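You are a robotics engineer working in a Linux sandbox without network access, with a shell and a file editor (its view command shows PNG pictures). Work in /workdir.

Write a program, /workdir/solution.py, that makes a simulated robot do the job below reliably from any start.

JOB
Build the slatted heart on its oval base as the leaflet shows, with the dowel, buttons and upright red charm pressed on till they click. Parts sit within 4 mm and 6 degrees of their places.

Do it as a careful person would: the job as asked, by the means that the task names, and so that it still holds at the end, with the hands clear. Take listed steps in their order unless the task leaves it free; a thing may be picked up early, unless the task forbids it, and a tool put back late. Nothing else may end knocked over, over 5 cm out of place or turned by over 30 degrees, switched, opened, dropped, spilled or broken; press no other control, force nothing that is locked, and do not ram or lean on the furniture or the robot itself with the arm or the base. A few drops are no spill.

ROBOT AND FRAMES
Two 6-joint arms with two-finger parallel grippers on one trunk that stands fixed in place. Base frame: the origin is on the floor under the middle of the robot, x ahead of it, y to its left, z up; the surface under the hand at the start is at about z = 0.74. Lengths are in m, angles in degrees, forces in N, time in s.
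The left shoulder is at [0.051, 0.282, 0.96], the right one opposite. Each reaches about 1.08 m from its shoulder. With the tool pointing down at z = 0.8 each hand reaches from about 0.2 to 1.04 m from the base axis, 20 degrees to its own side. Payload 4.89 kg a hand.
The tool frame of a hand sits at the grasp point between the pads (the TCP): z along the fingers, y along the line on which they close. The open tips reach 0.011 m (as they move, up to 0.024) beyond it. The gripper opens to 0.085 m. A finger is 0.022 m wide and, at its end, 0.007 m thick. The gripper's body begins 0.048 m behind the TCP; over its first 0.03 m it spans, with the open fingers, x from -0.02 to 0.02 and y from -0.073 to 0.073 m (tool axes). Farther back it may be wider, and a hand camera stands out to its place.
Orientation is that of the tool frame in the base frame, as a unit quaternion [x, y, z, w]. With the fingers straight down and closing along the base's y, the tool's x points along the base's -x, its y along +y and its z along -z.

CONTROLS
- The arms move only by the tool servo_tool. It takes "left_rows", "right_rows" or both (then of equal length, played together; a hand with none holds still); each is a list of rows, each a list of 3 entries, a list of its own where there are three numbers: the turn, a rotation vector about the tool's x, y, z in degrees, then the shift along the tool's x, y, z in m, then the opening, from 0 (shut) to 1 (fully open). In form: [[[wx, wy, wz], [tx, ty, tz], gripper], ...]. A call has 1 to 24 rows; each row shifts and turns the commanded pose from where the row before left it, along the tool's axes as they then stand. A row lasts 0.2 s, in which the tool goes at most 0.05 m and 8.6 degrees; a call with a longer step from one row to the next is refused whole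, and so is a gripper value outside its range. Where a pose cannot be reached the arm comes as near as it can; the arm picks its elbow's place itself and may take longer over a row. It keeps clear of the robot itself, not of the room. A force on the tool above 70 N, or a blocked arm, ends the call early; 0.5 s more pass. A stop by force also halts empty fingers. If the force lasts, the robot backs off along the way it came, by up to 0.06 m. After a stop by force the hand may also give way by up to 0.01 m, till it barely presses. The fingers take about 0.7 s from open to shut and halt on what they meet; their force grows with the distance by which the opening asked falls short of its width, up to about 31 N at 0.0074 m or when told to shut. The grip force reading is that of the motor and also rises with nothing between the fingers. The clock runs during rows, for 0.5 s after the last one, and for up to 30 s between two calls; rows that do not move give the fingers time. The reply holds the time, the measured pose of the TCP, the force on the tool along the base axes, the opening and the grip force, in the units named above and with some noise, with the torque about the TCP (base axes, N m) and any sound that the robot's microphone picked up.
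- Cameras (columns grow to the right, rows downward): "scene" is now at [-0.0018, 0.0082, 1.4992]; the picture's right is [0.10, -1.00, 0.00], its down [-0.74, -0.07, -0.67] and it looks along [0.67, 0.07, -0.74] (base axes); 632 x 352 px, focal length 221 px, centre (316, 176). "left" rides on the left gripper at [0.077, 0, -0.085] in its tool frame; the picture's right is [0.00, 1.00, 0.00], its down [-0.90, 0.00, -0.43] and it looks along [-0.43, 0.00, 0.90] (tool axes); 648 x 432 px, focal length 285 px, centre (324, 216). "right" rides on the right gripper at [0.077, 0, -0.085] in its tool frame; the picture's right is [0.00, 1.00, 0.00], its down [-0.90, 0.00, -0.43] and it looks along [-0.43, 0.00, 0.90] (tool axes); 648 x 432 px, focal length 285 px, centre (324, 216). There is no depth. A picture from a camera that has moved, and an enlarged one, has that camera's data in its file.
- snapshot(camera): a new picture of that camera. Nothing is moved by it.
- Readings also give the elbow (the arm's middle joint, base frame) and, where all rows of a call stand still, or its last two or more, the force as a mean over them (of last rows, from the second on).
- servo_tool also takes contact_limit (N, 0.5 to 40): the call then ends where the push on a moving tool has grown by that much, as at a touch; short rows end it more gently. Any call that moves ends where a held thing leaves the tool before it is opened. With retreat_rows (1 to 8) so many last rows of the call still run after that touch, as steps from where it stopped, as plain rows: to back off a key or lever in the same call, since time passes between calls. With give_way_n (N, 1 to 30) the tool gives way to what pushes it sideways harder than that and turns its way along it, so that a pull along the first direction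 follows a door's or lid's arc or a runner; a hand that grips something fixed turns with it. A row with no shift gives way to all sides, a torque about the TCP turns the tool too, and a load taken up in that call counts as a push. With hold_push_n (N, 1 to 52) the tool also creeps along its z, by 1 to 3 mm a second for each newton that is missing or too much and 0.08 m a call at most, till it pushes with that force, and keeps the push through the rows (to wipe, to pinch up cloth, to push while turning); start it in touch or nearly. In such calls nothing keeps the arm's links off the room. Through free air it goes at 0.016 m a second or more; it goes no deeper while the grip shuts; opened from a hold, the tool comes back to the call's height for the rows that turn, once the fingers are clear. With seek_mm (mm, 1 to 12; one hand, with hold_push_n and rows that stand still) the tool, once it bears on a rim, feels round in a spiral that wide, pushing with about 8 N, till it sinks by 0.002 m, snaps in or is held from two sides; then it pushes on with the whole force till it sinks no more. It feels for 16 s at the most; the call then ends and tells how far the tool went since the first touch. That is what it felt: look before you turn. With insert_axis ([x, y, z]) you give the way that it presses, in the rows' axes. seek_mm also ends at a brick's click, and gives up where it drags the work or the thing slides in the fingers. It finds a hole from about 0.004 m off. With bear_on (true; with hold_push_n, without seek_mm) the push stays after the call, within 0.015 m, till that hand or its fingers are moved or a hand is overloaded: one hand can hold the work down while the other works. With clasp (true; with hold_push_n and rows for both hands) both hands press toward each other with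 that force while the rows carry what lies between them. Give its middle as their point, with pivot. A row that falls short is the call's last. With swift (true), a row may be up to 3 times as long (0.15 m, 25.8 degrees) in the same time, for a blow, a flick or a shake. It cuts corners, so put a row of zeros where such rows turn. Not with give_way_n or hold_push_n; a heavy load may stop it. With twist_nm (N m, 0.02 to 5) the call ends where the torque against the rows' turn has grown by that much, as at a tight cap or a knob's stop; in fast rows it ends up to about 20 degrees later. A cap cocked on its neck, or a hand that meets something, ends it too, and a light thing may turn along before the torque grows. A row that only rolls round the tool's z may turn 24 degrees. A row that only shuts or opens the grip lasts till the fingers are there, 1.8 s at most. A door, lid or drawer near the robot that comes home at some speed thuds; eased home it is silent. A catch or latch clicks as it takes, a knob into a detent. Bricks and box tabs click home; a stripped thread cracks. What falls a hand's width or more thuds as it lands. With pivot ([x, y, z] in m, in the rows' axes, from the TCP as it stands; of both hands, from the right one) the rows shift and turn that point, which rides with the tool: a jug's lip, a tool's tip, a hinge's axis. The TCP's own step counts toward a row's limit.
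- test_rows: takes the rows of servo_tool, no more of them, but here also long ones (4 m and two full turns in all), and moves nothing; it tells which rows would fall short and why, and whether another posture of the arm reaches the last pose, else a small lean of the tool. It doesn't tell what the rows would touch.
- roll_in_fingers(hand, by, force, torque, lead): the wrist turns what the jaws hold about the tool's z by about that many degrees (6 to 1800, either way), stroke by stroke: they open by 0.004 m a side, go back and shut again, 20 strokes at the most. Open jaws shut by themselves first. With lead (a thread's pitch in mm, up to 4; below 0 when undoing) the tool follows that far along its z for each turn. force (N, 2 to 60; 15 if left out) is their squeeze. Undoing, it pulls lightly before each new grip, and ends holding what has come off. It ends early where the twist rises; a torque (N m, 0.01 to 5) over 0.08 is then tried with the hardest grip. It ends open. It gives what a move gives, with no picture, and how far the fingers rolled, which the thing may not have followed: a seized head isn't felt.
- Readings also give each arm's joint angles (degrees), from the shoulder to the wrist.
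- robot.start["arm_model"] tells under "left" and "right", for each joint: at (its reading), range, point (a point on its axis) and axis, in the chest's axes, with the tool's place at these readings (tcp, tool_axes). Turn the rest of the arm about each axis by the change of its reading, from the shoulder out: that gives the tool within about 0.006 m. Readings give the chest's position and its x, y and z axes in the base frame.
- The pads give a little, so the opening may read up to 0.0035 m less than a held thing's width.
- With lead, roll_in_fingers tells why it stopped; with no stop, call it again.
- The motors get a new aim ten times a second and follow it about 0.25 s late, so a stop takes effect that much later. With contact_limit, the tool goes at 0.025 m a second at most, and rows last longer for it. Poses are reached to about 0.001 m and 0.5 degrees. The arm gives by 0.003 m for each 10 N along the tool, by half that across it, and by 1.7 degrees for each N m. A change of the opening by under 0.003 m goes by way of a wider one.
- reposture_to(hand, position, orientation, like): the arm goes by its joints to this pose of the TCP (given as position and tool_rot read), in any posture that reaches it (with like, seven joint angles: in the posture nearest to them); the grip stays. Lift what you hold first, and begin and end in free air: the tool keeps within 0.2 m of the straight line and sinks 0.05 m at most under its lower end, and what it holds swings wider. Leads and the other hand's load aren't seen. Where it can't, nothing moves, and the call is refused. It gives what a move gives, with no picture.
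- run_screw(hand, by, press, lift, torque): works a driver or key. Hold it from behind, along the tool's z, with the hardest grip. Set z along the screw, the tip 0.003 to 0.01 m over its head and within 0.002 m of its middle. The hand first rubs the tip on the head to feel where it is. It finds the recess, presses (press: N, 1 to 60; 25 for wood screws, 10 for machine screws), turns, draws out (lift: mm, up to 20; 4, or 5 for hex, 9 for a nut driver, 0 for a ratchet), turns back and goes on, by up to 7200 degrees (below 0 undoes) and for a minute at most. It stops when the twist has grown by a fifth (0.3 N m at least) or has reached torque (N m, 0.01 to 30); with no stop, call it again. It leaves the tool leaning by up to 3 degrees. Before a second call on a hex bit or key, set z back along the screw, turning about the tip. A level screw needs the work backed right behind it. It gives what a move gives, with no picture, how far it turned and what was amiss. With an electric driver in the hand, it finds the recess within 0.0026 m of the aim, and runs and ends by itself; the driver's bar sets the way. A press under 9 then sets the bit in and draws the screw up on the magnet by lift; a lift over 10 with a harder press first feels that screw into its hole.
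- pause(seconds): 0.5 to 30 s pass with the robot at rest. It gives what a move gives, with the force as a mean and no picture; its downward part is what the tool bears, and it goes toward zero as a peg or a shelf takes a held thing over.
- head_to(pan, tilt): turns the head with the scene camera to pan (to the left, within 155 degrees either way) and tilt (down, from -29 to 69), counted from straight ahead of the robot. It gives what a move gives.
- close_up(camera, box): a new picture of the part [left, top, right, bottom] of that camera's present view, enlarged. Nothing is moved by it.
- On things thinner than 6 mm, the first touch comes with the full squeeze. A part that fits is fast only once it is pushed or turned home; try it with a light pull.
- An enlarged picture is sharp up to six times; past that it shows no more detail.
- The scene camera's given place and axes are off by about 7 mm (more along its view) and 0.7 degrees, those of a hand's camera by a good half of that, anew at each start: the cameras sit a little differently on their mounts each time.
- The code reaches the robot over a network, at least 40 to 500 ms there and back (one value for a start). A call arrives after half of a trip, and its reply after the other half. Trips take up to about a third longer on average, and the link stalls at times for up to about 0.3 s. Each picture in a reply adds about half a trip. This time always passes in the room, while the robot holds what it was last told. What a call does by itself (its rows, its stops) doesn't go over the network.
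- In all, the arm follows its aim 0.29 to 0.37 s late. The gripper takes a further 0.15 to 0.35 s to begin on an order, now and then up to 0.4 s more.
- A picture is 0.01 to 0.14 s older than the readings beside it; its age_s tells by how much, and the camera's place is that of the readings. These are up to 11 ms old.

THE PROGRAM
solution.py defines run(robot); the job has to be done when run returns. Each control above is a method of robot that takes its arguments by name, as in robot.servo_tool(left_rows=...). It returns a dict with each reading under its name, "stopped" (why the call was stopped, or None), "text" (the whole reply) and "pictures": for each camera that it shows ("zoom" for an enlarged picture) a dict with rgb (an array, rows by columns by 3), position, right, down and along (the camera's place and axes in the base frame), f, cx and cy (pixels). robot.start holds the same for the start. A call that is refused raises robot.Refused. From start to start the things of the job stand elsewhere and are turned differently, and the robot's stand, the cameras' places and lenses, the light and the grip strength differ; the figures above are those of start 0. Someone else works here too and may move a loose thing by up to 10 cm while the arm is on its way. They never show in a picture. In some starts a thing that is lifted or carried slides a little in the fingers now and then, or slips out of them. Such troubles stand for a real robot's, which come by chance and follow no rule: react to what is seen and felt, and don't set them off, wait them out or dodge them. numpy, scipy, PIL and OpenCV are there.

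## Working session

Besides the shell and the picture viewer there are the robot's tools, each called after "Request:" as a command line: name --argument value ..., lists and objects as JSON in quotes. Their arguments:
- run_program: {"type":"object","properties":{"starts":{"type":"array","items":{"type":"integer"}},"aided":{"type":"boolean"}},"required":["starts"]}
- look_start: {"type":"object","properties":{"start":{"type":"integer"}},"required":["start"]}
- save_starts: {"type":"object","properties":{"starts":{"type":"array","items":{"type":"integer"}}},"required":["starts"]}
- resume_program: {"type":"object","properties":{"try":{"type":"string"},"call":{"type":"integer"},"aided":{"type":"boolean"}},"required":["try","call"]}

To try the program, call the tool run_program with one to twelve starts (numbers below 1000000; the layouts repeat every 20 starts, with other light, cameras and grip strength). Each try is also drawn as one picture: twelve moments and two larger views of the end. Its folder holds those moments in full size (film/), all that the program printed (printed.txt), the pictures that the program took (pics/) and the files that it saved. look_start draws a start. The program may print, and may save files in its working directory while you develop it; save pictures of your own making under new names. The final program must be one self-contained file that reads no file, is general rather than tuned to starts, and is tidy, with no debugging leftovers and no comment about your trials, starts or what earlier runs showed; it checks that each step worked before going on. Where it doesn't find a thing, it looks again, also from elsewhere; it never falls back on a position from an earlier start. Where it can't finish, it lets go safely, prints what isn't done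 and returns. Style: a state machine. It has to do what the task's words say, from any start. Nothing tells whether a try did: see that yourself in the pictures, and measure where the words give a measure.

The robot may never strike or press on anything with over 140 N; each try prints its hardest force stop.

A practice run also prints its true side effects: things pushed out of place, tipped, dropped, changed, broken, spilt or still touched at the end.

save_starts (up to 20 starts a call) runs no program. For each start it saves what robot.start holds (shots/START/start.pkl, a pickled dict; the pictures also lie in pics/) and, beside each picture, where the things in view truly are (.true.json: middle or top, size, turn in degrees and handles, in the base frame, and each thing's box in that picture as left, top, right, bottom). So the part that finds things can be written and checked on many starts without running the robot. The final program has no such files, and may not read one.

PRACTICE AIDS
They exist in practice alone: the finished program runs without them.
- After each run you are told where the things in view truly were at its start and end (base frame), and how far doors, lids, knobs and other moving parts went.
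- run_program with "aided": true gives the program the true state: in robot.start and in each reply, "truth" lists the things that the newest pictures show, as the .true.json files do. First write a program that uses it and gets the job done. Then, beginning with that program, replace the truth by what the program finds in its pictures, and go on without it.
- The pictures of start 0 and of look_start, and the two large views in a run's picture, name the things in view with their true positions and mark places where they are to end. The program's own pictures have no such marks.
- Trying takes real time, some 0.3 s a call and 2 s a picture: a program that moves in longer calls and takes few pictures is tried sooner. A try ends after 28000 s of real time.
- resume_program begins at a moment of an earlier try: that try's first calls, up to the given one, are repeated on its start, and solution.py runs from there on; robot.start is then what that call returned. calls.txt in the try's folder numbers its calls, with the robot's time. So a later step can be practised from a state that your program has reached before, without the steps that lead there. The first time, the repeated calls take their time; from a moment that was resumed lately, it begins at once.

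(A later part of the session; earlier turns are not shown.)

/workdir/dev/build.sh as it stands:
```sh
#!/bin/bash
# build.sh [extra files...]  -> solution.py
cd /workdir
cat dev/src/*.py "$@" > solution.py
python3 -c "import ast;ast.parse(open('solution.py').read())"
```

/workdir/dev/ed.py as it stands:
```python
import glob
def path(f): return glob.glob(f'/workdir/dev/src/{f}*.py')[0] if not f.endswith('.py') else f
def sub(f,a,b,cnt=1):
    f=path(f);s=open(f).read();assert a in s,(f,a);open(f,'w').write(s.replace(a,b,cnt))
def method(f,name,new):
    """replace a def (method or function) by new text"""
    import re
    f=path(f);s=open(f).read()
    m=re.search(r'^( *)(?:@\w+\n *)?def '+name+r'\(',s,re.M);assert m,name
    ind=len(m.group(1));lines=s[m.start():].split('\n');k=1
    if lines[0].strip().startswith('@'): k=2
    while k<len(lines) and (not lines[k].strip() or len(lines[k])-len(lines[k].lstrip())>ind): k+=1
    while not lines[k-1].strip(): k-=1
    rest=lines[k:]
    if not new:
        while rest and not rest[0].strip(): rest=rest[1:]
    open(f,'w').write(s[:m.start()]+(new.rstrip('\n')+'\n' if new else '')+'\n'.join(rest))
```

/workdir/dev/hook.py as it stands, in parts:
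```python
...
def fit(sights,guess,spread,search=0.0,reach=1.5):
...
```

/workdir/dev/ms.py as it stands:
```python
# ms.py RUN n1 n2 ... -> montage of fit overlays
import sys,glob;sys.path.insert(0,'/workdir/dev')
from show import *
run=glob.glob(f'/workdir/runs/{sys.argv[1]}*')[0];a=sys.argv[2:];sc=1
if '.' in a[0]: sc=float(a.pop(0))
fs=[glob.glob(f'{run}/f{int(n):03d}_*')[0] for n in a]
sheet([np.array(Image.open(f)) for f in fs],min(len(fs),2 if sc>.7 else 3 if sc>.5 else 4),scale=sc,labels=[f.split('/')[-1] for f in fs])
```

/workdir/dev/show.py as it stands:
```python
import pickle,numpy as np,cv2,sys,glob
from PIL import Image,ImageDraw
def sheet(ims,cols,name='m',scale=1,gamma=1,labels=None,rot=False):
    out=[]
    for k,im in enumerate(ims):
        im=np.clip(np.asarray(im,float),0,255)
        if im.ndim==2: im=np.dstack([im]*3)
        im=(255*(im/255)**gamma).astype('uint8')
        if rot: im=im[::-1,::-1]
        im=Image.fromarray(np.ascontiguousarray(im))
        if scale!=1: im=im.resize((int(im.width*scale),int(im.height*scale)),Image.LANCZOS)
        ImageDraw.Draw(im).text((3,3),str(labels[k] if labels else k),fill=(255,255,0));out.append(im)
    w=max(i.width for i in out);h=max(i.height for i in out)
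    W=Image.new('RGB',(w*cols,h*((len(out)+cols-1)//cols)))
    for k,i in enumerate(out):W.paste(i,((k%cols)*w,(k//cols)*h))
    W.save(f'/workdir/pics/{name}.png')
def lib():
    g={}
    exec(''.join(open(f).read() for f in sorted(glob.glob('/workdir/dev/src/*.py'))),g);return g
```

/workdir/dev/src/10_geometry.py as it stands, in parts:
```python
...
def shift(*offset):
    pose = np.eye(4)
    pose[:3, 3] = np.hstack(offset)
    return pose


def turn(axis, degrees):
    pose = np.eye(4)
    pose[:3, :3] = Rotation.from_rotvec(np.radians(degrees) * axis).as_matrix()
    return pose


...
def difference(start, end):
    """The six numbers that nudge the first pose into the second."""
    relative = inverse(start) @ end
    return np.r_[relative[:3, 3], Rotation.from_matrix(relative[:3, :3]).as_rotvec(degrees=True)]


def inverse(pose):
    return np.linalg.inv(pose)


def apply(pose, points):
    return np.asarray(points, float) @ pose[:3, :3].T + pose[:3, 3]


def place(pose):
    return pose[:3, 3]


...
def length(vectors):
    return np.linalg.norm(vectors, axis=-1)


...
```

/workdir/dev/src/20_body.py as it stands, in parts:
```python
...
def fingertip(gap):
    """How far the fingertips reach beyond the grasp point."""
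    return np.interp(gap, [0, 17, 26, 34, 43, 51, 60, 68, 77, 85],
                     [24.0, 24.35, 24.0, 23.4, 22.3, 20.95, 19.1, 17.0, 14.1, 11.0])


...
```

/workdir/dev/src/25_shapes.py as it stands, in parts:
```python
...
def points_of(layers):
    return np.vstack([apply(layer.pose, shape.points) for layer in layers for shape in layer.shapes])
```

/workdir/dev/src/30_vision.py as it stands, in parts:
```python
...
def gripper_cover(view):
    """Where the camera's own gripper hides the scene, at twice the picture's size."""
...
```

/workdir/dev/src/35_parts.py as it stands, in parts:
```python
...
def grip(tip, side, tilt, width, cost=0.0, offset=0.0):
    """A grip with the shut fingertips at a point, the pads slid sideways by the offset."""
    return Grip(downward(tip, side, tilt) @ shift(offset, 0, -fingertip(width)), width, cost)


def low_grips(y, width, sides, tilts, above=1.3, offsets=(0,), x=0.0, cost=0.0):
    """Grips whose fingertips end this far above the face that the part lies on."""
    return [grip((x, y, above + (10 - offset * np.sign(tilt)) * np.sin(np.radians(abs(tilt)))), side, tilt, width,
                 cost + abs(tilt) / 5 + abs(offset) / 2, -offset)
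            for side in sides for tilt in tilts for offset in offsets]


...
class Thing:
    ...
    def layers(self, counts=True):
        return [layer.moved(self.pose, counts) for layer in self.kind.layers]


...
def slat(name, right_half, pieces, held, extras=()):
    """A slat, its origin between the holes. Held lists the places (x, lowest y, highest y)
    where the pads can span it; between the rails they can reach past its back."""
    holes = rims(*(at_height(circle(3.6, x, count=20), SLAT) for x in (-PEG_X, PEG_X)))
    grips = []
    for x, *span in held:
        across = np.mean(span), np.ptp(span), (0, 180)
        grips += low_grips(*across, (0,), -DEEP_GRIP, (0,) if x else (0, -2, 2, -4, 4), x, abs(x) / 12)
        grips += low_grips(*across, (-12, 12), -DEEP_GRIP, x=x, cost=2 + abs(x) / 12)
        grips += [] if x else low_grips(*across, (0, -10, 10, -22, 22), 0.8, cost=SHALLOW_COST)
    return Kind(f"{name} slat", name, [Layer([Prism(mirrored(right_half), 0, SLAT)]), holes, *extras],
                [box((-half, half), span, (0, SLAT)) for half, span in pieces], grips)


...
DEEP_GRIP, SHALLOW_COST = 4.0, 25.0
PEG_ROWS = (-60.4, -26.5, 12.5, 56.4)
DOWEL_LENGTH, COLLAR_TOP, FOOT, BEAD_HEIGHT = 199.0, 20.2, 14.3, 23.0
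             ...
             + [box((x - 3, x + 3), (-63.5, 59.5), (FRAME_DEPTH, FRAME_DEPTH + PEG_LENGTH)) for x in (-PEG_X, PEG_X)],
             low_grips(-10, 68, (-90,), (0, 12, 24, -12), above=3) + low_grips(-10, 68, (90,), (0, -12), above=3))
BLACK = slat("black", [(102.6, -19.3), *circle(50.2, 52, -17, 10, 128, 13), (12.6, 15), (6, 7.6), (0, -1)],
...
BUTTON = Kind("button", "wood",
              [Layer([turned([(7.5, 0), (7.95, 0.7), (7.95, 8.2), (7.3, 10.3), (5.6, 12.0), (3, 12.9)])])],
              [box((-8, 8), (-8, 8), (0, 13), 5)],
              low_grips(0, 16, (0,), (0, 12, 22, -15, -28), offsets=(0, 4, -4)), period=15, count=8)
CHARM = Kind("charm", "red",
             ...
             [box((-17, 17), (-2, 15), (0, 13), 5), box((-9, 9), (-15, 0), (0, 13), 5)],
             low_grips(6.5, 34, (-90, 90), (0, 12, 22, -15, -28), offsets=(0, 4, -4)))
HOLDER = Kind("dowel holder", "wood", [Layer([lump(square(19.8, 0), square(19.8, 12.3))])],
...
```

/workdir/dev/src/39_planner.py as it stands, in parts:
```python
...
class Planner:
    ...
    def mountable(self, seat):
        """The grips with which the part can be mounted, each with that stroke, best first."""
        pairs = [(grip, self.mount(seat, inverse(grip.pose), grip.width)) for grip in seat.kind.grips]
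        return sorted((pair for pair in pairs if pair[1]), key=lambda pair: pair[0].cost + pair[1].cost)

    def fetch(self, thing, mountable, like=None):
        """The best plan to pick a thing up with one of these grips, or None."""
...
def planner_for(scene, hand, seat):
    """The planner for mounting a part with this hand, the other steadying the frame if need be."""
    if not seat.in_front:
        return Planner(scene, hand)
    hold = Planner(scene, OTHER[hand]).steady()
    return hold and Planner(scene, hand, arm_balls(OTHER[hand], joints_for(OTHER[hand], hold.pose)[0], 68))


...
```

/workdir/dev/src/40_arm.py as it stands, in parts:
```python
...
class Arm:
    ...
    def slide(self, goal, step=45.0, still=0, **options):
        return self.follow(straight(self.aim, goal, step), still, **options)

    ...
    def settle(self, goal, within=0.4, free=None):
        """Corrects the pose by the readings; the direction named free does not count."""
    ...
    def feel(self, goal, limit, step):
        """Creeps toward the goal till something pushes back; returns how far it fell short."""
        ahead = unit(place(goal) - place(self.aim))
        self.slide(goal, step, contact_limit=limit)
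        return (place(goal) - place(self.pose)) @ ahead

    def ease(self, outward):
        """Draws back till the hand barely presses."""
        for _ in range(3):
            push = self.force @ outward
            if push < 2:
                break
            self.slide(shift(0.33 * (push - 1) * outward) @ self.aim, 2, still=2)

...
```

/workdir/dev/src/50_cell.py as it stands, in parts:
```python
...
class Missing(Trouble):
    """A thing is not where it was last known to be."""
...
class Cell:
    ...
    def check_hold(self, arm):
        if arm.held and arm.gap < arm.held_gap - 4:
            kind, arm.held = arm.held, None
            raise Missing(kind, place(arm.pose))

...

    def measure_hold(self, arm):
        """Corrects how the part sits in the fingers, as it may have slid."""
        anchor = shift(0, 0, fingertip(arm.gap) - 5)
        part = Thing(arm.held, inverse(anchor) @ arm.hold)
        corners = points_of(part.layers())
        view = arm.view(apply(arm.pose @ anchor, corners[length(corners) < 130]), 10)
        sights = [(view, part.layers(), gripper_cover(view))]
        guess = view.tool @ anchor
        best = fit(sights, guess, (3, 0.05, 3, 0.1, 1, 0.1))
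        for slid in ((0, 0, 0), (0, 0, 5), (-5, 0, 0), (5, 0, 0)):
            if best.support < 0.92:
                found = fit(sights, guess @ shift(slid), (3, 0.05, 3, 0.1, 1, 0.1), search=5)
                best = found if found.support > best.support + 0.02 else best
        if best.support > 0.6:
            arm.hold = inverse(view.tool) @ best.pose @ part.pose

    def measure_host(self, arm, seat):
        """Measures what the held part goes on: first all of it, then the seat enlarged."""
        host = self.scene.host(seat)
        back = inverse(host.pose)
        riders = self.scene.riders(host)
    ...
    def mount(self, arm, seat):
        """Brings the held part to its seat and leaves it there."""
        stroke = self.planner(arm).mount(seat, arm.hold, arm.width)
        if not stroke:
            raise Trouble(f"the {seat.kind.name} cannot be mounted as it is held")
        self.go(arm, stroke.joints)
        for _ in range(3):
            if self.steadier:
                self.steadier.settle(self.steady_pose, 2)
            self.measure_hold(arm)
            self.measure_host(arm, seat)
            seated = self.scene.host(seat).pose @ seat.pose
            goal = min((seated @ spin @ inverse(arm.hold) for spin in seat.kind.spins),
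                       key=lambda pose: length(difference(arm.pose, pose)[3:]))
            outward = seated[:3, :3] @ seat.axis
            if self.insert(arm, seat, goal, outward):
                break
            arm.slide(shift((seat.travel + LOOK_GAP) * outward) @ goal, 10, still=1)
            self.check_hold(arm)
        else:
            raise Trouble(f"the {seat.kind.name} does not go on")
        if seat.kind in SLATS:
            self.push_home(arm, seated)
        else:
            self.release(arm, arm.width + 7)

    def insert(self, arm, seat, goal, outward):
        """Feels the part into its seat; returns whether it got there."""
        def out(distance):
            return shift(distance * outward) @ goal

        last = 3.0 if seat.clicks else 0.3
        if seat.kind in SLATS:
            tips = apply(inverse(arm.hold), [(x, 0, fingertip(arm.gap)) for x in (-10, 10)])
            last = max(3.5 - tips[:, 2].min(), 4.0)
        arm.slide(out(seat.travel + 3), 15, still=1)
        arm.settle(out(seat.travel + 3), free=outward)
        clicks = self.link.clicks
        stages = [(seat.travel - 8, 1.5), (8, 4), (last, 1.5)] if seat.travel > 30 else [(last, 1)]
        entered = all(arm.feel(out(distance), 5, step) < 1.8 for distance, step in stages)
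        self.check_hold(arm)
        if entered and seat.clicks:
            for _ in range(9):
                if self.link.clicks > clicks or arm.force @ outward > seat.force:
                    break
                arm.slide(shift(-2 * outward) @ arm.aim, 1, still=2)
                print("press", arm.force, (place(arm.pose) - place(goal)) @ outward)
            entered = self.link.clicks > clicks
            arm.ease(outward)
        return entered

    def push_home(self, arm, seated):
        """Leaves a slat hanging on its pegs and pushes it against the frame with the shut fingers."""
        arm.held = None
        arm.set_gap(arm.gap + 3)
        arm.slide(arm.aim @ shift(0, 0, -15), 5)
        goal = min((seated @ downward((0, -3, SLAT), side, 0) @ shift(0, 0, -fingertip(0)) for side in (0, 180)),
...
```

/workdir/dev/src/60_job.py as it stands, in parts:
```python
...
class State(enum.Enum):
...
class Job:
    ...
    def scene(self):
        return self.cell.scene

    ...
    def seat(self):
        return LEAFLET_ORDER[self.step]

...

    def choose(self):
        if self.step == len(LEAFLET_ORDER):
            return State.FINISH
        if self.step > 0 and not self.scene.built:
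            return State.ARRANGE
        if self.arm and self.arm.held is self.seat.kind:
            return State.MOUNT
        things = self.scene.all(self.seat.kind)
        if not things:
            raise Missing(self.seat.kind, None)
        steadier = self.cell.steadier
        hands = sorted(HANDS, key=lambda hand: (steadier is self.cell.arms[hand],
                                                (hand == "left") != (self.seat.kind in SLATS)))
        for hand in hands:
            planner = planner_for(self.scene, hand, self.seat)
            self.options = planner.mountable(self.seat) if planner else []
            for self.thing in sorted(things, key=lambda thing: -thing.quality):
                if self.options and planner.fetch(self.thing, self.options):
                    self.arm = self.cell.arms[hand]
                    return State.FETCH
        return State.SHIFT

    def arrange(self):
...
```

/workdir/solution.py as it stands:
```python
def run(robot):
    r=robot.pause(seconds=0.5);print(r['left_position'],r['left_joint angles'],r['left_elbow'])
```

```bash
cd /workdir; cat > /tmp/e.py <<'EOF'
import sys;sys.path.insert(0,'dev')
from ed import *
method('35','low_grips','''def low_grips(y, width, sides, leans, above=1.3, x=0.0, cost=0.0):
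    """Grips whose fingertips end this far above the face that the part lies on;
    each lean is a tilt with an offset."""
    return [grip((x, y, above + (10 - offset * np.sign(tilt)) * np.sin(np.radians(abs(tilt)))), side, tilt, width,
                 cost + abs(tilt) / 5 + abs(offset) / 2, offset)
            for side in sides for tilt, offset in leans]


def tilted(*tilts):
    return [(tilt, 0) for tilt in tilts]
''')
sub('35','''low_grips(*across, (0,), -DEEP_GRIP, (0,) if x else (0, -2, 2, -4, 4), x, abs(x) / 12)''',
 '''low_grips(*across, [(0, offset) for offset in ((0,) if x else (0, -2, 2, -4, 4))], -DEEP_GRIP, x, abs(x) / 12)''')
sub('35','low_grips(*across, (-12, 12), -DEEP_GRIP, x=x, cost=2 + abs(x) / 12)','low_grips(*across, tilted(-12, 12), -DEEP_GRIP, x, 2 + abs(x) / 12)')
sub('35','low_grips(*across, (0, -10, 10, -22, 22), 0.8','low_grips(*across, tilted(0, -10, 10, -22, 22), 0.8')
sub('35','low_grips(-10, 68, (-90,), (0, 12, 24, -12), above=3) + low_grips(-10, 68, (90,), (0, -12), above=3)','low_grips(-10, 68, (-90,), tilted(0, 12, 24, -12), 3) + low_grips(-10, 68, (90,), tilted(0, -12), 3)')
sub('35','[(7.5, 0), (7.95, 0.7), (7.95, 8.2), (7.3, 10.3), (5.6, 12.0), (3, 12.9)]','[(7.97, 0), (7.97, 8.7), (7.45, 10.3), (6.83, 11.4), (5.5, 12.3), (3, 12.9)]')
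sub('35','low_grips(0, 16, (0,), (0, 12, 22, -15, -28), offsets=(0, 4, -4))','low_grips(0, 16, (0,), SMALL_PART_LEANS)')
sub('35','low_grips(6.5, 34, (-90, 90), (0, 12, 22, -15, -28), offsets=(0, 4, -4))','low_grips(6.5, 34, (-90, 90), SMALL_PART_LEANS)')
sub('35','PEG_ROWS =','SMALL_PART_LEANS = ((0, 0), (0, 4), (0, -4), (12, 0), (-12, 0), (12, 4), (-12, -4), (22, 4), (-22, -4), (-28, -6))\nPEG_ROWS =')
method('60','choose','''    def choose(self):
        if self.step == len(LEAFLET_ORDER):
            return State.FINISH
        if self.step > 0 and not self.scene.built:
            return State.ARRANGE
        if self.arm and self.arm.held is self.seat.kind:
            return State.MOUNT
        things = self.scene.all(self.seat.kind)
        if not things:
            raise Missing(self.seat.kind, None)
        choices = []
        for arm in self.cell.arms.values():
            planner = planner_for(self.scene, arm.hand, self.seat)
            options = planner.mountable(self.seat) if planner else []
            plans = [planner.fetch(thing, options) for thing in things] if options else []
            choices += [(plan.cost + 6 * (arm is self.cell.steadier) - 10 * plan.thing.quality, arm, plan.thing, options)
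                        for plan in plans if plan]
        if not choices:
            return State.SHIFT
        _, self.arm, self.thing, self.options = min(choices, key=lambda choice: choice[0])
        return State.FETCH
''')
EOF
python3 /tmp/e.py; dev/build.sh dev/hook.py
```

```text
(no output)
```

Request:
run_program --starts '[20,9]'

```text
start 20: the program ran to its end; ended at 98 s after 65 calls; force stops 0; side effects: sh post is still touched; picture: runs/026_start20/film.png
truly, at the start (base frame, m): oval base middle [0.709, 0.045, 0.749], turned 173.0 degrees; large bead middle [0.658, -0.363, 0.757], turned -70.0 degrees; large bead middle [0.863, -0.278, 0.752], turned 15.0 degrees; large bead middle [0.517, -0.05, 0.752], turned 122.0 degrees; batten frame middle [0.715, -0.169, 0.761], turned 73.0 degrees; white slat middle [0.766, 0.333, 0.756], turned -95.0 degrees; blue slat middle [0.631, 0.345, 0.756], turned -95.0 degrees; purple slat middle [0.692, 0.339, 0.76], turned -95.0 degrees; black slat middle [0.561, 0.351, 0.756], turned -95.0 degrees; square dowel middle [0.8, -0.34, 0.844], turned -90.0 degrees; wooden button middle [0.864, -0.043, 0.747], turned 93.0 degrees; wooden button middle [0.56, -0.322, 0.752], turned -54.0 degrees; wooden button middle [0.948, -0.344, 0.747], turned -29.0 degrees; wooden button middle [0.826, -0.219, 0.752], turned -159.0 degrees; wooden button middle [0.589, -0.014, 0.747], turned -173.0 degrees; wooden button middle [0.605, -0.143, 0.752], turned 151.0 degrees
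truly, at the end (base frame, m): oval base middle [0.709, 0.045, 0.749], turned 172.0 degrees; large bead middle [0.658, -0.363, 0.757], turned -70.0 degrees; large bead middle [0.517, -0.05, 0.752], turned 122.0 degrees; batten frame middle [0.715, -0.169, 0.761], turned 73.0 degrees; white slat middle [0.766, 0.333, 0.756], turned -95.0 degrees; blue slat middle [0.631, 0.345, 0.756], turned -95.0 degrees; purple slat middle [0.692, 0.339, 0.76], turned -95.0 degrees; black slat middle [0.561, 0.351, 0.756], turned -95.0 degrees; square dowel middle [0.708, 0.041, 0.901], turned -7.0 degrees; wooden button middle [0.864, -0.043, 0.747], turned 93.0 degrees; wooden button middle [0.56, -0.322, 0.752], turned -54.0 degrees; wooden button middle [0.733, -0.398, 0.747], turned -170.0 degrees; wooden button middle [0.589, -0.014, 0.747], turned -173.0 degrees; wooden button middle [0.605, -0.143, 0.752], turned 151.0 degrees; wooden button middle [0.747, -0.473, 0.747], turned 60.0 degrees; red heart charm middle [0.726, -0.313, 0.751], turned -41.0 degrees
== calibrate step 0 #0 t0.0 cpu1
== survey step 0 #24 t31.8 cpu2
== choose step 0 #32 t43.7 cpu6
== fetch step 0 #32 t43.7 cpu6
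  fit1 #35 locate s0.86 d [-1.91  0.6   0.    0.   -0.   -0.05] at [ 801.1 -340.   745. ]
  fit2 #35 locate s0.86 d [-2.    0.19  0.    0.   -0.   11.94] at [ 801.1 -340.   745. ]
  fit3 #35 locate s0.85 d [ -1.75   0.99   0.     0.    -0.   -12.04] at [ 801.1 -340.   745. ]
   #38 t60.4 r n5 p [ 785.6 -339.6  839.5] F [-0.3, 0.5, 0.7] g 0.0216    | o [ 380.   399.5 1189.2]
== mount step 0 #41 t64.6 cpu7
  fit4 #43 measure_hold s1.00 d [-0.18 -0.02  3.51  0.04 -0.23 -0.04] at [704.4  51.2 878.1]
  fit5 #44 measure_host s0.81 d [-2.23 -0.52  0.   -0.06 -0.    4.31] at [708.2  48.  740. ]
  fit6 #45 measure_host s0.89 d [-0.09  0.52  0.    0.    0.    0.  ] at [708.2  47.5 740. ]
   #48 t75.3 r n14 p [706.   30.2 852.2] F [0.7, 1.0, 0.2] g 0.01  STOP row 10   | o [ 380.   399.5 1189.2]
  fit7 #50 measure_hold s0.93 d [ 0.1   0.    0.33 -0.01  0.14  0.01] at [706.5  44.8 882.2]
  fit8 #51 measure_host s0.80 d [ 0.4   0.79 -0.    0.01 -0.    0.1 ] at [707.7  46.8 740. ]
  fit9 #52 measure_host s0.80 d [-0.53  0.79 -0.    0.   -0.   -0.  ] at [708.2  45.9 740. ]
   #58 t88.4 r n14 p [705.1  27.5 853.2] F [-0.2, -0.1, 0.9] g 0.01  STOP row 11   | o [ 380.   399.4 1189.2]
  fit10 #60 measure_hold s1.00 d [-0.13  0.01  0.33 -0.01 -0.16  0.01] at [707.4  42.8 881.6]
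  fit11 #61 measure_host s0.81 d [-0.32  0.7  -0.   -0.01 -0.    0.08] at [708.4  45.2 740. ]
  fit12 #62 measure_host s0.73 d [-0.15 -0.01 -0.    0.   -0.   -0.  ] at [708.5  45.2 740. ]
   #64 t96.2 r n13 p [706.3  26.8 853.2] F [-0.5, 0.2, 0.9] g 0.01  STOP row 10   | o [ 380.   399.5 1189.2]
Could not put it in its place: the dowel does not go on.
== recover step 0 #65 t98.3 cpu7
== give_up step 0 #65 t98.3 cpu7
END step 0 calls 65 t 98.3

start 9: the program ran to its end; ended at 94 s after 69 calls; force stops 0; side effects: sh post is still touched; picture: runs/026_start9/film.png
truly, at the start (base frame, m): oval base middle [0.723, 0.022, 0.749], turned 78.0 degrees; large bead middle [0.614, -0.239, 0.757], turned -67.0 degrees; large bead middle [0.68, -0.337, 0.757], turned -100.0 degrees; large bead middle [0.548, -0.106, 0.752], turned -9.0 degrees; batten frame middle [0.525, 0.056, 0.756], turned -104.0 degrees; white slat middle [0.714, 0.296, 0.756], turned -95.0 degrees; blue slat middle [0.579, 0.309, 0.756], turned -95.0 degrees; purple slat middle [0.639, 0.303, 0.76], turned -95.0 degrees; black slat middle [0.509, 0.315, 0.756], turned -95.0 degrees; square dowel middle [0.75, -0.39, 0.844], turned -90.0 degrees; wooden button middle [0.722, -0.212, 0.752], turned -34.0 degrees; wooden button middle [0.764, -0.14, 0.747], turned 175.0 degrees; wooden button middle [0.633, -0.121, 0.747], turned -104.0 degrees; wooden button middle [0.852, -0.248, 0.747], turned -121.0 degrees; wooden button middle [0.529, -0.195, 0.752], turned 135.0 degrees; wooden button middle [0.69, -0.412, 0.752], turned 164.0 degrees
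truly, at the end (base frame, m): oval base middle [0.723, 0.022, 0.749], turned 78.0 degrees; large bead middle [0.614, -0.239, 0.757], turned -67.0 degrees; large bead middle [0.68, -0.337, 0.757], turned -100.0 degrees; large bead middle [0.548, -0.106, 0.752], turned -9.0 degrees; batten frame middle [0.525, 0.056, 0.756], turned -104.0 degrees; white slat middle [0.714, 0.296, 0.756], turned -95.0 degrees; blue slat middle [0.579, 0.309, 0.756], turned -95.0 degrees; purple slat middle [0.639, 0.303, 0.76], turned -95.0 degrees; black slat middle [0.509, 0.315, 0.756], turned -95.0 degrees; square dowel middle [0.721, 0.017, 0.901], turned -12.0 degrees; wooden button middle [0.722, -0.212, 0.752], turned -34.0 degrees; wooden button middle [0.464, -0.079, 0.747], turned -147.0 degrees; wooden button middle [0.633, -0.121, 0.747], turned -104.0 degrees; wooden button middle [0.852, -0.248, 0.747], turned -121.0 degrees; wooden button middle [0.529, -0.195, 0.752], turned 135.0 degrees; wooden button middle [0.69, -0.412, 0.752], turned 164.0 degrees
== calibrate step 0 #0 t0.0 cpu0
== survey step 0 #24 t29.5 cpu2
== choose step 0 #33 t41.0 cpu6
== fetch step 0 #33 t41.0 cpu6
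  fit1 #36 locate s0.99 d [ 0.68 -0.32  0.    0.   -0.    6.05] at [ 749.8 -389.6  745. ]
  fit2 #36 locate s0.31 d [-0.01  1.93 -0.   -0.    0.    7.33] at [ 747.6 -389.6  745. ]
  fit3 #36 locate s0.99 d [ 0.6  -0.46  0.    0.   -0.   -5.94] at [ 749.8 -389.6  745. ]
   #40 t57.7 r n5 p [ 736.2 -390.5  837.4] F [0.1, 0.1, 0.5] g 0.0206    | o [ 378.7  398.6 1189.8]
== mount step 0 #43 t62.2 cpu6
  fit4 #45 measure_hold s0.90 d [-0.81  0.01  2.21 -0.02 -0.02  0.02] at [721.2  22.1 876. ]
  fit5 #45 measure_hold s0.90 d [-0.81  0.01  2.22 -0.02 -0.02  0.02] at [721.3  22.1 876. ]
  fit6 #45 measure_hold s0.93 d [-1.55  0.01 -1.07 -0.02  0.02  0.02] at [721.6  23.8 875.3]
  fit7 #46 measure_host s0.68 d [ 1.19 -0.95 -0.   -0.01  0.1   0.91] at [722.9  21.5 740. ]
  fit8 #47 measure_host s0.65 d [-0.07 -0.13 -0.    0.   -0.   -0.  ] at [723.   21.4 740. ]
   #50 t71.5 r n14 p [719.3   3.9 850.3] F [-0.6, 0.7, 0.2] g 0.0101  STOP row 11   | o [ 378.7  398.6 1189.8]
  fit9 #52 measure_hold s0.99 d [ 0.09  0.01 -0.4  -0.02  0.22  0.02] at [722.   19.4 879.7]
  fit10 #53 measure_host s0.63 d [-0.31 -0.35 -0.   -0.01  0.12  0.27] at [723.3  21.  740. ]
  fit11 #54 measure_host s0.56 d [-0.11 -0.04 -0.    0.    0.   -0.  ] at [723.3  20.9 740. ]
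   #60 t82.5 r n14 p [720.4   5.  850.4] F [-0.5, 1.0, 0.8] g 0.0101  STOP row 9 (  | o [ 378.7  398.6 1189.8]
  fit12 #62 measure_hold s0.91 d [ 0.13 -0.   -0.34  0.01  0.14 -0.01] at [723.  18. 879.]
  fit13 #62 measure_hold s0.91 d [ 0.16 -0.   -0.39  0.01  0.13 -0.01] at [723.   17.9 879. ]
  fit14 #62 measure_hold s0.94 d [-0.67  0.   -3.58  0.    0.19 -0.  ] at [723.3  19.7 878.3]
  fit15 #63 measure_host s0.69 d [ 0.43  0.43 -0.    0.02  0.02 -1.19] at [723.   21.4 740. ]
  fit16 #64 measure_host s0.77 d [-0.14  0.13 -0.   -0.    0.   -0.  ] at [722.8  21.3 740. ]
   #68 t91.6 r n14 p [719.4   3.8 850.4] F [-0.3, -0.7, 0.6] g 0.0101  STOP row 10   | o [ 378.6  398.6 1189.8]
Could not put it in its place: the dowel does not go on.
== recover step 0 #69 t93.6 cpu7
== give_up step 0 #69 t93.6 cpu7
END step 0 calls 69 t 93.6
```

```bash
cd /workdir; python3 dev/ms.py 026_start20 0.62 1 4 5 6 7 9
```

```text
(no output)
```

View /workdir/pics/m.png

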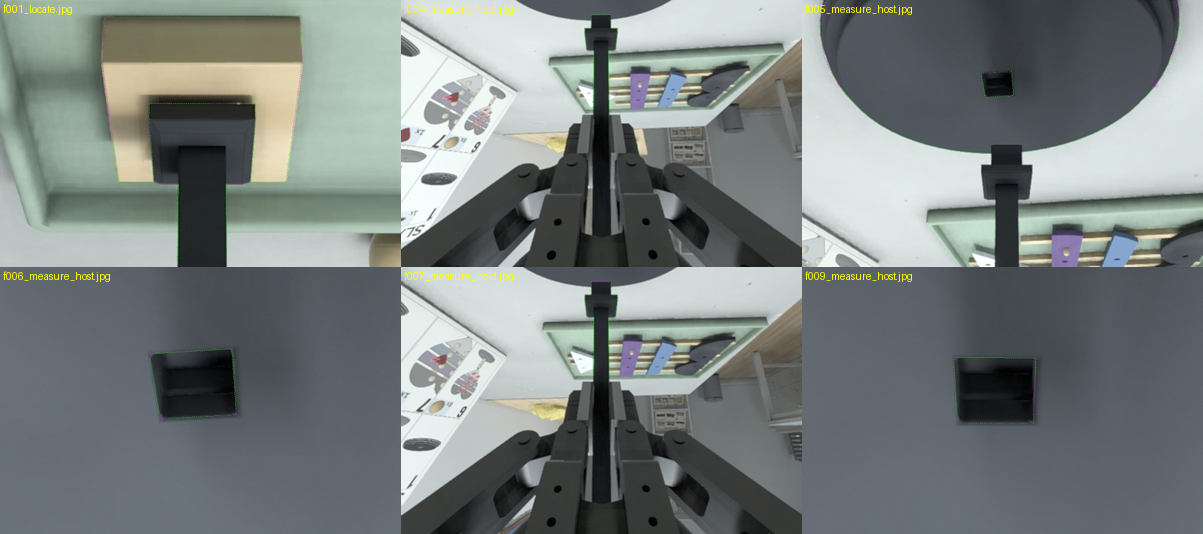

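```bash
cd /workdir; cat > /tmp/e.py <<'EOF'
import sys;sys.path.insert(0,'dev')
from ed import *
method('50','measure_hold','''    def measure_hold(self, arm):
        """Corrects how the part sits in the fingers. The camera judges depth poorly, so that is
        left as it was unless the part has plainly slid; upright parts slide along their axis."""
        tip = np.array([0, 0, fingertip(arm.gap) - 5])
        upright = arm.held in (DOWEL, BEAD)
        axis = -arm.hold[:3, 2] if upright else tip - place(arm.mount)
        anchor = shift(tip) @ turn(Y, np.degrees(np.arctan2(axis[0], axis[2])))
        part = Thing(arm.held, inverse(anchor) @ arm.hold)
        corners = points_of(part.layers())
        view = arm.view(apply(arm.pose @ anchor, corners[length(corners) < 130]), 10)
        sights = [(view, part.layers(), gripper_cover(view))]
        guess = view.tool @ anchor
        loose = (0.05, 0.05, 3, 0.1, 0.02, 0.1) if upright else (3, 0.05, 3, 0.1, 1, 0.1)
        best = fit(sights, guess, loose if upright else (3, 0.05, 0.05, 0.1, 0.3, 0.1))
        if best.support < 0.85 or abs(difference(guess, best.pose)[0]) > 0.8:
            slid = [(0, 0, 0), (0, 0, 5)] + [(-5, 0, 0), (5, 0, 0)] * (not upright)
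            best = max((fit(sights, guess @ shift(way), loose, search=5) for way in slid), key=lambda found: found.support)
        if best.support > 0.6:
            arm.hold = inverse(view.tool) @ best.pose @ part.pose
''')
sub('50','''        for _ in range(3):
            if self.steadier:''','''        for aside in (0, 0, 1.6, -1.6):
            if self.steadier:''')
sub('50','''            if self.insert(arm, seat, goal, outward):''','''            if self.insert(arm, seat, shift(aside * np.cross(goal[:3, 1], outward)) @ goal, outward):''')
method('50','insert','''    def insert(self, arm, seat, goal, outward):
        """Feels the part into its seat; returns whether it got there."""
        def out(distance):
            return shift(distance * outward) @ goal

        def left():
            return (place(arm.pose) - place(goal)) @ outward

        last = 3.0 if seat.clicks else 0.3
        if seat.kind in SLATS:
            tips = apply(inverse(arm.hold), [(x, 0, fingertip(arm.gap)) for x in (-10, 10)])
            last = max(3.5 - tips[:, 2].min(), 4.0)
        arm.slide(out(seat.travel + 7), 15, still=1)
        arm.settle(out(seat.travel + 7), free=outward)
        clicks = self.link.clicks
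        stages = [(seat.travel - 8, 1.5), (8, 4), (last, 1.5)] if seat.travel > 30 else [(last, 1)]
        all(arm.feel(out(distance), 5, step) < 1.8 for distance, step in stages)
        self.check_hold(arm)
        print("left", left())
        if not seat.clicks:
            return left() < last + 2.5
        if left() < seat.travel - 2.5:
            for _ in range(9):
                if self.link.clicks > clicks or arm.force @ outward > seat.force:
                    break
                arm.slide(shift(-2 * outward) @ arm.aim, 1, still=2)
                print("press", arm.force, left())
            arm.ease(outward)
        return self.link.clicks > clicks
''')
EOF
python3 /tmp/e.py; dev/build.sh dev/hook.py
```

```text
(no output)
```

Request:
run_program --starts '[20,9]'

```text
start 20: the program ran to its end; ended at 299 s after 181 calls; force stops 0; side effects: sh bead0 is still touched; picture: runs/027_start20/film.png
truly, at the start (base frame, m): oval base middle [0.709, 0.045, 0.749], turned 173.0 degrees; large bead middle [0.658, -0.363, 0.757], turned -70.0 degrees; large bead middle [0.863, -0.278, 0.752], turned 15.0 degrees; large bead middle [0.517, -0.05, 0.752], turned 122.0 degrees; batten frame middle [0.715, -0.169, 0.761], turned 73.0 degrees; white slat middle [0.766, 0.333, 0.756], turned -95.0 degrees; blue slat middle [0.631, 0.345, 0.756], turned -95.0 degrees; purple slat middle [0.692, 0.339, 0.76], turned -95.0 degrees; black slat middle [0.561, 0.351, 0.756], turned -95.0 degrees; square dowel middle [0.8, -0.34, 0.844], turned -90.0 degrees; wooden button middle [0.864, -0.043, 0.747], turned 93.0 degrees; wooden button middle [0.56, -0.322, 0.752], turned -54.0 degrees; wooden button middle [0.948, -0.344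, 0.747], turned -29.0 degrees; wooden button middle [0.826, -0.219, 0.752], turned -159.0 degrees; wooden button middle [0.589, -0.014, 0.747], turned -173.0 degrees; wooden button middle [0.605, -0.143, 0.752], turned 151.0 degrees
truly, at the end (base frame, m): oval base middle [0.609, 0.089, 0.749], turned 90.0 degrees; large bead middle [0.609, 0.085, 0.997], turned 114.0 degrees; large bead middle [0.863, -0.278, 0.752], turned 15.0 degrees; large bead middle [0.609, 0.088, 0.777], turned 121.0 degrees; batten frame middle [0.715, -0.169, 0.761], turned 73.0 degrees; white slat middle [0.766, 0.333, 0.756], turned -95.0 degrees; blue slat middle [0.631, 0.345, 0.756], turned -95.0 degrees; purple slat middle [0.692, 0.339, 0.76], turned -95.0 degrees; black slat middle [0.561, 0.351, 0.756], turned -95.0 degrees; square dowel middle [0.609, 0.089, 0.844], turned -90.0 degrees; wooden button middle [0.864, -0.043, 0.747], turned 93.0 degrees; wooden button middle [0.56, -0.322, 0.752], turned -54.0 degrees; wooden button middle [0.733, -0.398, 0.747], turned -170.0 degrees; wooden button middle [0.643, -0.223, 0.752], turned 172.0 degrees; wooden button middle [0.605, -0.143, 0.752], turned 151.0 degrees; wooden button middle [0.747, -0.473, 0.747], turned 60.0 degrees

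  fit23 #154 measure_hold s0.57 d [ 0.   -0.03  0.4   0.   -0.   -0.01] at [607.7  95.  997.4]
  fit24 #154 measure_hold s0.57 d [ 0.   -0.03 -4.6   0.   -0.   -0.01] at [607.7  95.  997.4]
  fit25 #155 measure_host s0.77 d [-0.97  0.73 -0.    0.02  0.07 -0.1 ] at [609.2  90.5 740. ]
  fit26 #156 measure_host s1.00 d [-0.1   0.06  0.   -0.   -0.   -0.  ] at [609.3  90.6 740. ]
   #158 t267.9 r n10 p [608.8  82.1 970.5] F [-0.1, 0.5, -0.4] g 0.0293  STOP row 8 (  | o [ 379.9  399.8 1190. ]
left 154.60840208527532
  fit27 #160 measure_hold s0.40 d [ 0.    0.01  0.72  0.02 -0.    0.  ] at [608.9  95.3 997.2]
  fit28 #160 measure_hold s0.40 d [ 0.    0.01  0.72  0.02 -0.    0.  ] at [608.9  95.3 997.2]
  fit29 #160 measure_hold s0.41 d [ 0.    0.01 -4.28  0.02 -0.    0.  ] at [608.9  95.3 997.2]
  fit30 #161 measure_host s0.77 d [-0.01 -0.04 -0.    0.01  0.02  0.05] at [609.2  90.6 740. ]
  fit31 #162 measure_host s1.00 d [ 0.35 -0.01  0.   -0.    0.   -0.  ] at [609.2  90.3 740. ]
   #168 t280.8 r n11 p [608.9  81.1 970.4] F [0.0, 0.2, 0.1] g 0.0293  STOP row 10   | o [ 379.9  399.8 1190. ]
left 154.51221850000888
  fit32 #170 measure_hold s0.45 d [-0.    0.01 -0.19 -0.   -0.    0.  ] at [609.   94.9 997.5]
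  fit33 #170 measure_hold s0.49 d [-0.  -0.   1.9  0.  -0.  -0. ] at [609.   94.9 995.4]
  fit34 #170 measure_hold s0.49 d [-0.  -0.  -3.1  0.  -0.  -0. ] at [609.   94.9 995.4]
  fit35 #171 measure_host s0.76 d [ 0.16  0.12 -0.   -0.    0.02 -0.02] at [609.4  90.1 740. ]
  fit36 #172 measure_host s1.00 d [ 0.26  0.    0.   -0.    0.   -0.  ] at [609.4  89.9 740. ]
   #174 t288.8 r n10 p [609.5  83.1 968.4] F [1.0, -0.8, -0.3] g 0.0293  STOP row 10   | o [ 379.9  399.8 1190. ]
left 152.51287293978754
  fit37 #176 measure_hold s0.40 d [ 0.    0.   -0.31  0.   -0.    0.  ] at [609.3  93.5 997.6]
  fit38 #176 measure_hold s0.40 d [ 0.    0.   -0.31  0.   -0.    0.  ] at [609.3  93.5 997.6]
  fit39 #176 measure_hold s0.39 d [-0.    0.01 -3.11  0.   -0.    0.  ] at [609.3  93.5 995.4]
  fit40 #177 measure_host s0.77 d [ 0.03 -0.06 -0.    0.01  0.02  0.02] at [609.3  89.8 740. ]
  fit41 #178 measure_host s1.00 d [ 0.23  0.   -0.   -0.    0.   -0.  ] at [609.3  89.6 740. ]
   #180 t296.9 r n10 p [609.4  79.3 968.2] F [0.4, 0.9, -0.4] g 0.0293  STOP row 10   | o [ 379.9  399.8 1190. ]
left 152.32263641207194
Could not put it in its place: the bead does not go on.
== recover step 2 #181 t298.9 cpu14
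== give_up step 2 #181 t298.9 cpu14
END step 2 calls 181 t 298.9

start 9: the program ran to its end; ended at 102 s after 74 calls; force stops 0; side effects: sh post is still touched; picture: runs/027_start9/film.png
truly, at the start (base frame, m): oval base middle [0.723, 0.022, 0.749], turned 78.0 degrees; large bead middle [0.614, -0.239, 0.757], turned -67.0 degrees; large bead middle [0.68, -0.337, 0.757], turned -100.0 degrees; large bead middle [0.548, -0.106, 0.752], turned -9.0 degrees; batten frame middle [0.525, 0.056, 0.756], turned -104.0 degrees; white slat middle [0.714, 0.296, 0.756], turned -95.0 degrees; blue slat middle [0.579, 0.309, 0.756], turned -95.0 degrees; purple slat middle [0.639, 0.303, 0.76], turned -95.0 degrees; black slat middle [0.509, 0.315, 0.756], turned -95.0 degrees; square dowel middle [0.75, -0.39, 0.844], turned -90.0 degrees; wooden button middle [0.722, -0.212, 0.752], turned -34.0 degrees; wooden button middle [0.764, -0.14, 0.747], turned 175.0 degrees; wooden button middle [0.633, -0.121, 0.747], turned -104.0 degrees; wooden button middle [0.852, -0.248, 0.747], turned -121.0 degrees; wooden button middle [0.529, -0.195, 0.752], turned 135.0 degrees; wooden button middle [0.69, -0.412, 0.752], turned 164.0 degrees
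truly, at the end (base frame, m): oval base middle [0.723, 0.021, 0.749], turned 78.0 degrees; large bead middle [0.614, -0.239, 0.757], turned -67.0 degrees; large bead middle [0.68, -0.337, 0.757], turned -100.0 degrees; large bead middle [0.548, -0.106, 0.752], turned -9.0 degrees; batten frame middle [0.525, 0.056, 0.756], turned -104.0 degrees; white slat middle [0.714, 0.296, 0.756], turned -95.0 degrees; blue slat middle [0.579, 0.309, 0.756], turned -95.0 degrees; purple slat middle [0.639, 0.303, 0.76], turned -95.0 degrees; black slat middle [0.509, 0.315, 0.756], turned -95.0 degrees; square dowel middle [0.721, 0.021, 0.899], turned -12.0 degrees; wooden button middle [0.722, -0.212, 0.752], turned -34.0 degrees; wooden button middle [0.464, -0.079, 0.747], turned -147.0 degrees; wooden button middle [0.633, -0.121, 0.747], turned -104.0 degrees; wooden button middle [0.852, -0.248, 0.747], turned -121.0 degrees; wooden button middle [0.529, -0.195, 0.752], turned 135.0 degrees; wooden button middle [0.69, -0.412, 0.752], turned 164.0 degrees
== calibrate step 0 #0 t0.0 cpu1
== survey step 0 #24 t29.5 cpu2
== choose step 0 #32 t39.9 cpu7
== fetch step 0 #32 t39.9 cpu7
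  fit1 #35 locate s0.98 d [0.79 1.04 0.   0.   0.   0.09] at [ 750.  -389.4  745. ]
  fit2 #35 locate s0.98 d [ 0.56  1.18  0.    0.    0.   12.09] at [ 750.  -389.4  745. ]
  fit3 #35 locate s0.30 d [-0.9   0.99  0.   -0.    0.   -5.72] at [ 748.1 -389.7  745. ]
   #40 t58.3 r n5 p [ 735.  -390.1  838.3] F [0.1, 0.1, 0.5] g 0.0207    | o [ 379.7  398.9 1189.1]
== mount step 0 #43 t62.8 cpu7
  fit4 #46 measure_hold s0.90 d [-0.    0.01  0.46 -0.07 -0.    0.  ] at [719.6  18.8 876.2]
  fit5 #47 measure_host s0.69 d [ 2.02 -2.35 -0.   -0.01  0.09  0.74] at [723.2  21.9 740. ]
  fit6 #48 measure_host s0.73 d [-0.29 -0.03 -0.    0.    0.   -0.  ] at [723.1  21.7 740. ]
   #51 t73.8 r n19 p [720.2   7.4 851.2] F [0.2, -0.5, 0.2] g 0.0103  STOP row 13   | o [ 379.7  398.9 1189.1]
left 12.421313364380323
  fit7 #53 measure_hold s0.93 d [-0.    0.    0.06 -0.02 -0.    0.  ] at [722.4  20.3 879.6]
  fit8 #54 measure_host s0.65 d [-0.59 -0.28 -0.   -0.01  0.11  0.46] at [723.3  21.  740. ]
  fit9 #55 measure_host s0.70 d [ 0.01 -0.06  0.    0.   -0.   -0.  ] at [723.4  21.  740. ]
   #59 t83.1 r n19 p [720.1   6.3 851.5] F [-0.7, -0.3, 1.1] g 0.0103  STOP row 13   | o [ 379.6  399.  1189.1]
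left 12.632084514982427
  fit10 #61 measure_hold s0.93 d [-0.   -0.01 -0.01  0.02 -0.   -0.  ] at [724.   19.5 879. ]
  fit11 #62 measure_host s0.69 d [-0.02  0.53 -0.    0.02  0.06 -1.29] at [722.8  21.1 740. ]
  fit12 #63 measure_host s0.83 d [-0.03  0.13 -0.   -0.   -0.    0.  ] at [722.7  21.1 740. ]
   #67 t92.4 r n19 p [719.2   8.9 852.4] F [1.3, 0.8, 0.9] g 0.0103  STOP row 12   | o [ 379.6  399.  1189.1]
left 13.535964512038012
  fit13 #69 measure_hold s0.93 d [-0.    0.    0.01  0.   -0.   -0.  ] at [722.6  20.5 879.7]
  fit14 #70 measure_host s0.69 d [-0.    0.24 -0.    0.    0.03 -0.38] at [722.5  21.1 740. ]
  fit15 #71 measure_host s0.69 d [-0.06 -0.12 -0.   -0.    0.    0.  ] at [722.6  21.1 740. ]
   #73 t99.7 r n19 p [720.2   6.1 851.5] F [0.5, 1.1, 1.5] g 0.0103  STOP row 14   | o [ 379.6  399.  1189.1]
left 12.607867473033084
Could not put it in its place: the dowel does not go on.
== recover step 0 #74 t101.6 cpu8
== give_up step 0 #74 t101.6 cpu8
END step 0 calls 74 t 101.6
```

```bash
cd /workdir; grep -v "^truly" runs/027_start20/printed.txt | sed -n 5,62p | cut -c1-150; python3 - <<'EOF'
import sys,glob;sys.path.insert(0,'dev')
from show import *
fs=[glob.glob(f'runs/027_start{s}/f{n:03d}_*')[0] for s,n in((9,1),(9,7),(9,8),(9,9),(9,12),(20,27))]
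sheet([np.array(Image.open(f)) for f in fs],3,scale=.75,labels=fs)
EOF
```

```text
  fit1 #35 locate s0.78 d [-1.01  0.67  0.    0.   -0.    0.06] at [ 801.5 -339.8  745. ]
  fit2 #35 locate s0.79 d [-1.13  0.44  0.    0.   -0.   12.03] at [ 801.5 -339.8  745. ]
  fit3 #35 locate s0.80 d [ -0.84   0.86   0.     0.    -0.   -11.88] at [ 801.5 -339.8  745. ]
   #42 t66.2 r n5 p [ 785.4 -339.7  838.6] F [0.3, -0.4, -1.0] g 0.0215    | o [ 380.   399.6 1189.1]
== mount step 0 #45 t70.8 cpu7
  fit4 #47 measure_hold s0.92 d [-0.   -0.01  0.26  0.05 -0.   -0.  ] at [701.9  48.9 881.7]
  fit5 #48 measure_host s0.76 d [-3.07 -1.08  0.   -0.02  0.01  4.33] at [708.5  48.6 740. ]
  fit6 #49 measure_host s0.90 d [-0.07  0.95  0.    0.    0.    0.  ] at [708.4  47.6 740. ]
   #52 t82.1 r n18 p [706.4  32.9 851.7] F [-0.7, 0.1, -0.3] g 0.0101  STOP row 13   | o [ 380.1  399.6 1189.1]
left 12.642002692514028
  fit7 #54 measure_hold s0.93 d [-0.    0.    1.14 -0.   -0.    0.  ] at [707.2  48.  878.7]
  fit8 #55 measure_host s0.80 d [ 0.35 -0.08  0.   -0.07  0.   -0.01] at [708.1  47.7 740. ]
  fit9 #56 measure_host s0.71 d [-0.6   1.16 -0.    0.   -0.   -0.  ] at [708.5  46.5 740. ]
   #62 t96.7 r n18 p [706.3  32.1 843.5] F [0.0, -0.3, 0.1] g 0.0101    | o [ 380.   399.6 1189.1]
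left 3.3163032305380904
press [ 0.06 -0.03 -0.11] 1.1161506767394833
press [ 0.05 -0.18  1.99] -0.38362562864627175
   #65 t102.2 r n5 p [706.5  31.8 838.7] F [-0.1, 0.1, 4.4] g 0.0101 snap   | o [ 379.8  399.5 1189.2]
press [-0.22 -0.06  5.13] -1.4833133313833873
== check step 0 #70 t109.9 cpu7
  fit10 #71 seated s0.99 d [ 0.3  -0.5  -1.42  1.39 -0.03 -0.08] at [708.3  47.  743.6]
The dowel is in place.
== choose step 1 #71 t109.9 cpu7
== arrange step 1 #71 t109.9 cpu7
  fit11 #73 locate s0.98 d [ 0.93 -1.86 -0.    0.   -0.   -0.  ] at [588.5 -14.9 740. ]
   #77 t122.8 r n7 p [588.3 -14.8 765.7] F [0.4, -0.2, -0.7] g 0.0266    | o [ 380.   399.5 1189.1]
   #84 t135.3 r n9 p [ 641.9 -223.2  770.2] F [0.5, -0.4, 2.4] g 0.0151    | o [ 380.   399.6 1189.1]
  fit12 #90 locate s0.80 d [ 0.54  1.06 -0.   -0.   -0.    0.5 ] at [707.9  45.5 740. ]
   #93 t152.9 l n5 p [707.4  44.1 936.8] F [-0.4, 1.6, -0.4] g 0.021    | o [ 378.4 -399.9 1187.6]
   #103 t170.4 l n9 p [609.8  91.3 936.7] F [-0.1, -0.5, -2.6] g 0.0099    | o [ 378.4 -399.9 1187.6]
== choose step 1 #106 t174.7 cpu11
== fetch step 1 #106 t174.7 cpu11
  fit13 #109 locate s0.98 d [ 1.24 -2.53 -0.   -0.   -0.   -0.  ] at [516.6 -50.2 740. ]
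   #116 t194.4 r n11 p [522.8 -61.2 764.3] F [0.8, 0.9, 0.5] g 0.0403    | o [ 380.2  401.9 1189.8]
== mount step 1 #119 t199.4 cpu11
  fit14 #122 measure_hold s0.99 d [ 0.09  0.04 -0.79  0.06 -0.   -0.01] at [606.3  93.4 997.9]
  fit15 #123 measure_host s0.69 d [ 0.09 -1.29 -0.   -0.01 -0.01 -2.41] at [608.3  90.2 740. ]
  fit16 #124 measure_host s0.83 d [ 0.09 -0.01 -0.   -0.   -0.   -0.  ] at [608.3  90.1 740. ]
   #127 t210.0 r n10 p [615.   78.8 966.5] F [-0.6, -0.6, 0.6] g 0.0279  STOP row 8 (  | o [ 380.3  401.9 1189.7]
left 177.38373562361411
  fit17 #129 measure_hold s0.97 d [ 0.05  0.01  0.12  0.04 -0.   -0.  ] at [605.5  92.6 996.9]
  fit18 #130 measure_host s0.85 d [ 0.81  0.46 -0.   -0.   -0.02  2.39] at [608.7  89.2 740. ]
  fit19 #131 measure_host s0.73 d [-0.33 -0.19  0.    0.    0.   -0.  ] at [608.5  89.6 740. ]
   #134 t219.2 r n10 p [615.2  78.9 960.1] F [0.1, -0.5, 0.5] g 0.0279    | o [ 380.2  401.9 1189.8]
   #135 t224.9 r n24 p [615.7  77.8 865. ] F [-0.6, 0.4, -0.2] g 0.0279    | o [ 380.2  401.9 1189.8]
   #136 t229.1 r n17 p [615.9  76.8 797.5] F [0.6, -0.3, -0.5] g 0.0279    | o [ 380.2  401.9 1189.8]
   #137 t231.2 r n6 p [615.7  76.9 789.5] F [0.1, -0.4, 0.3] g 0.0279    | o [ 380.2  401.9 1189.8]
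left 0.25743668379280527
== check step 1 #140 t235.8 cpu12
  fit20 #141 seated s0.77 d [ 2.2  -0.08 -0.03  0.28 -0.47 -0.  ] at [608.4  87.4 765.6]
The bead is in place.
== choose step 2 #141 t235.8 cpu12
== fetch step 2 #141 t235.8 cpu12
  fit21 #144 locate s0.68 d [-0.85 -4.67  0.   -0.    0.   -0.  ] at [ 657.7 -368.1  745. ]
   #148 t249.9 r n11 p [ 658.  -359.9  772.2] F [-0.2, 0.3, 0.4] g 0.0405    | o [ 379.9  399.8 1190. ]
== mount step 2 #151 t254.6 cpu13
  fit22 #154 measure_hold s0.57 d [ 0.   -0.03  0.4   0.   -0.   -0.01] at [607.7  95.  997.4]
  fit23 #154 measure_hold s0.57 d [ 0.   -0.03  0.4   0.   -0.   -0.01] at [607.7  95.  997.4]
```

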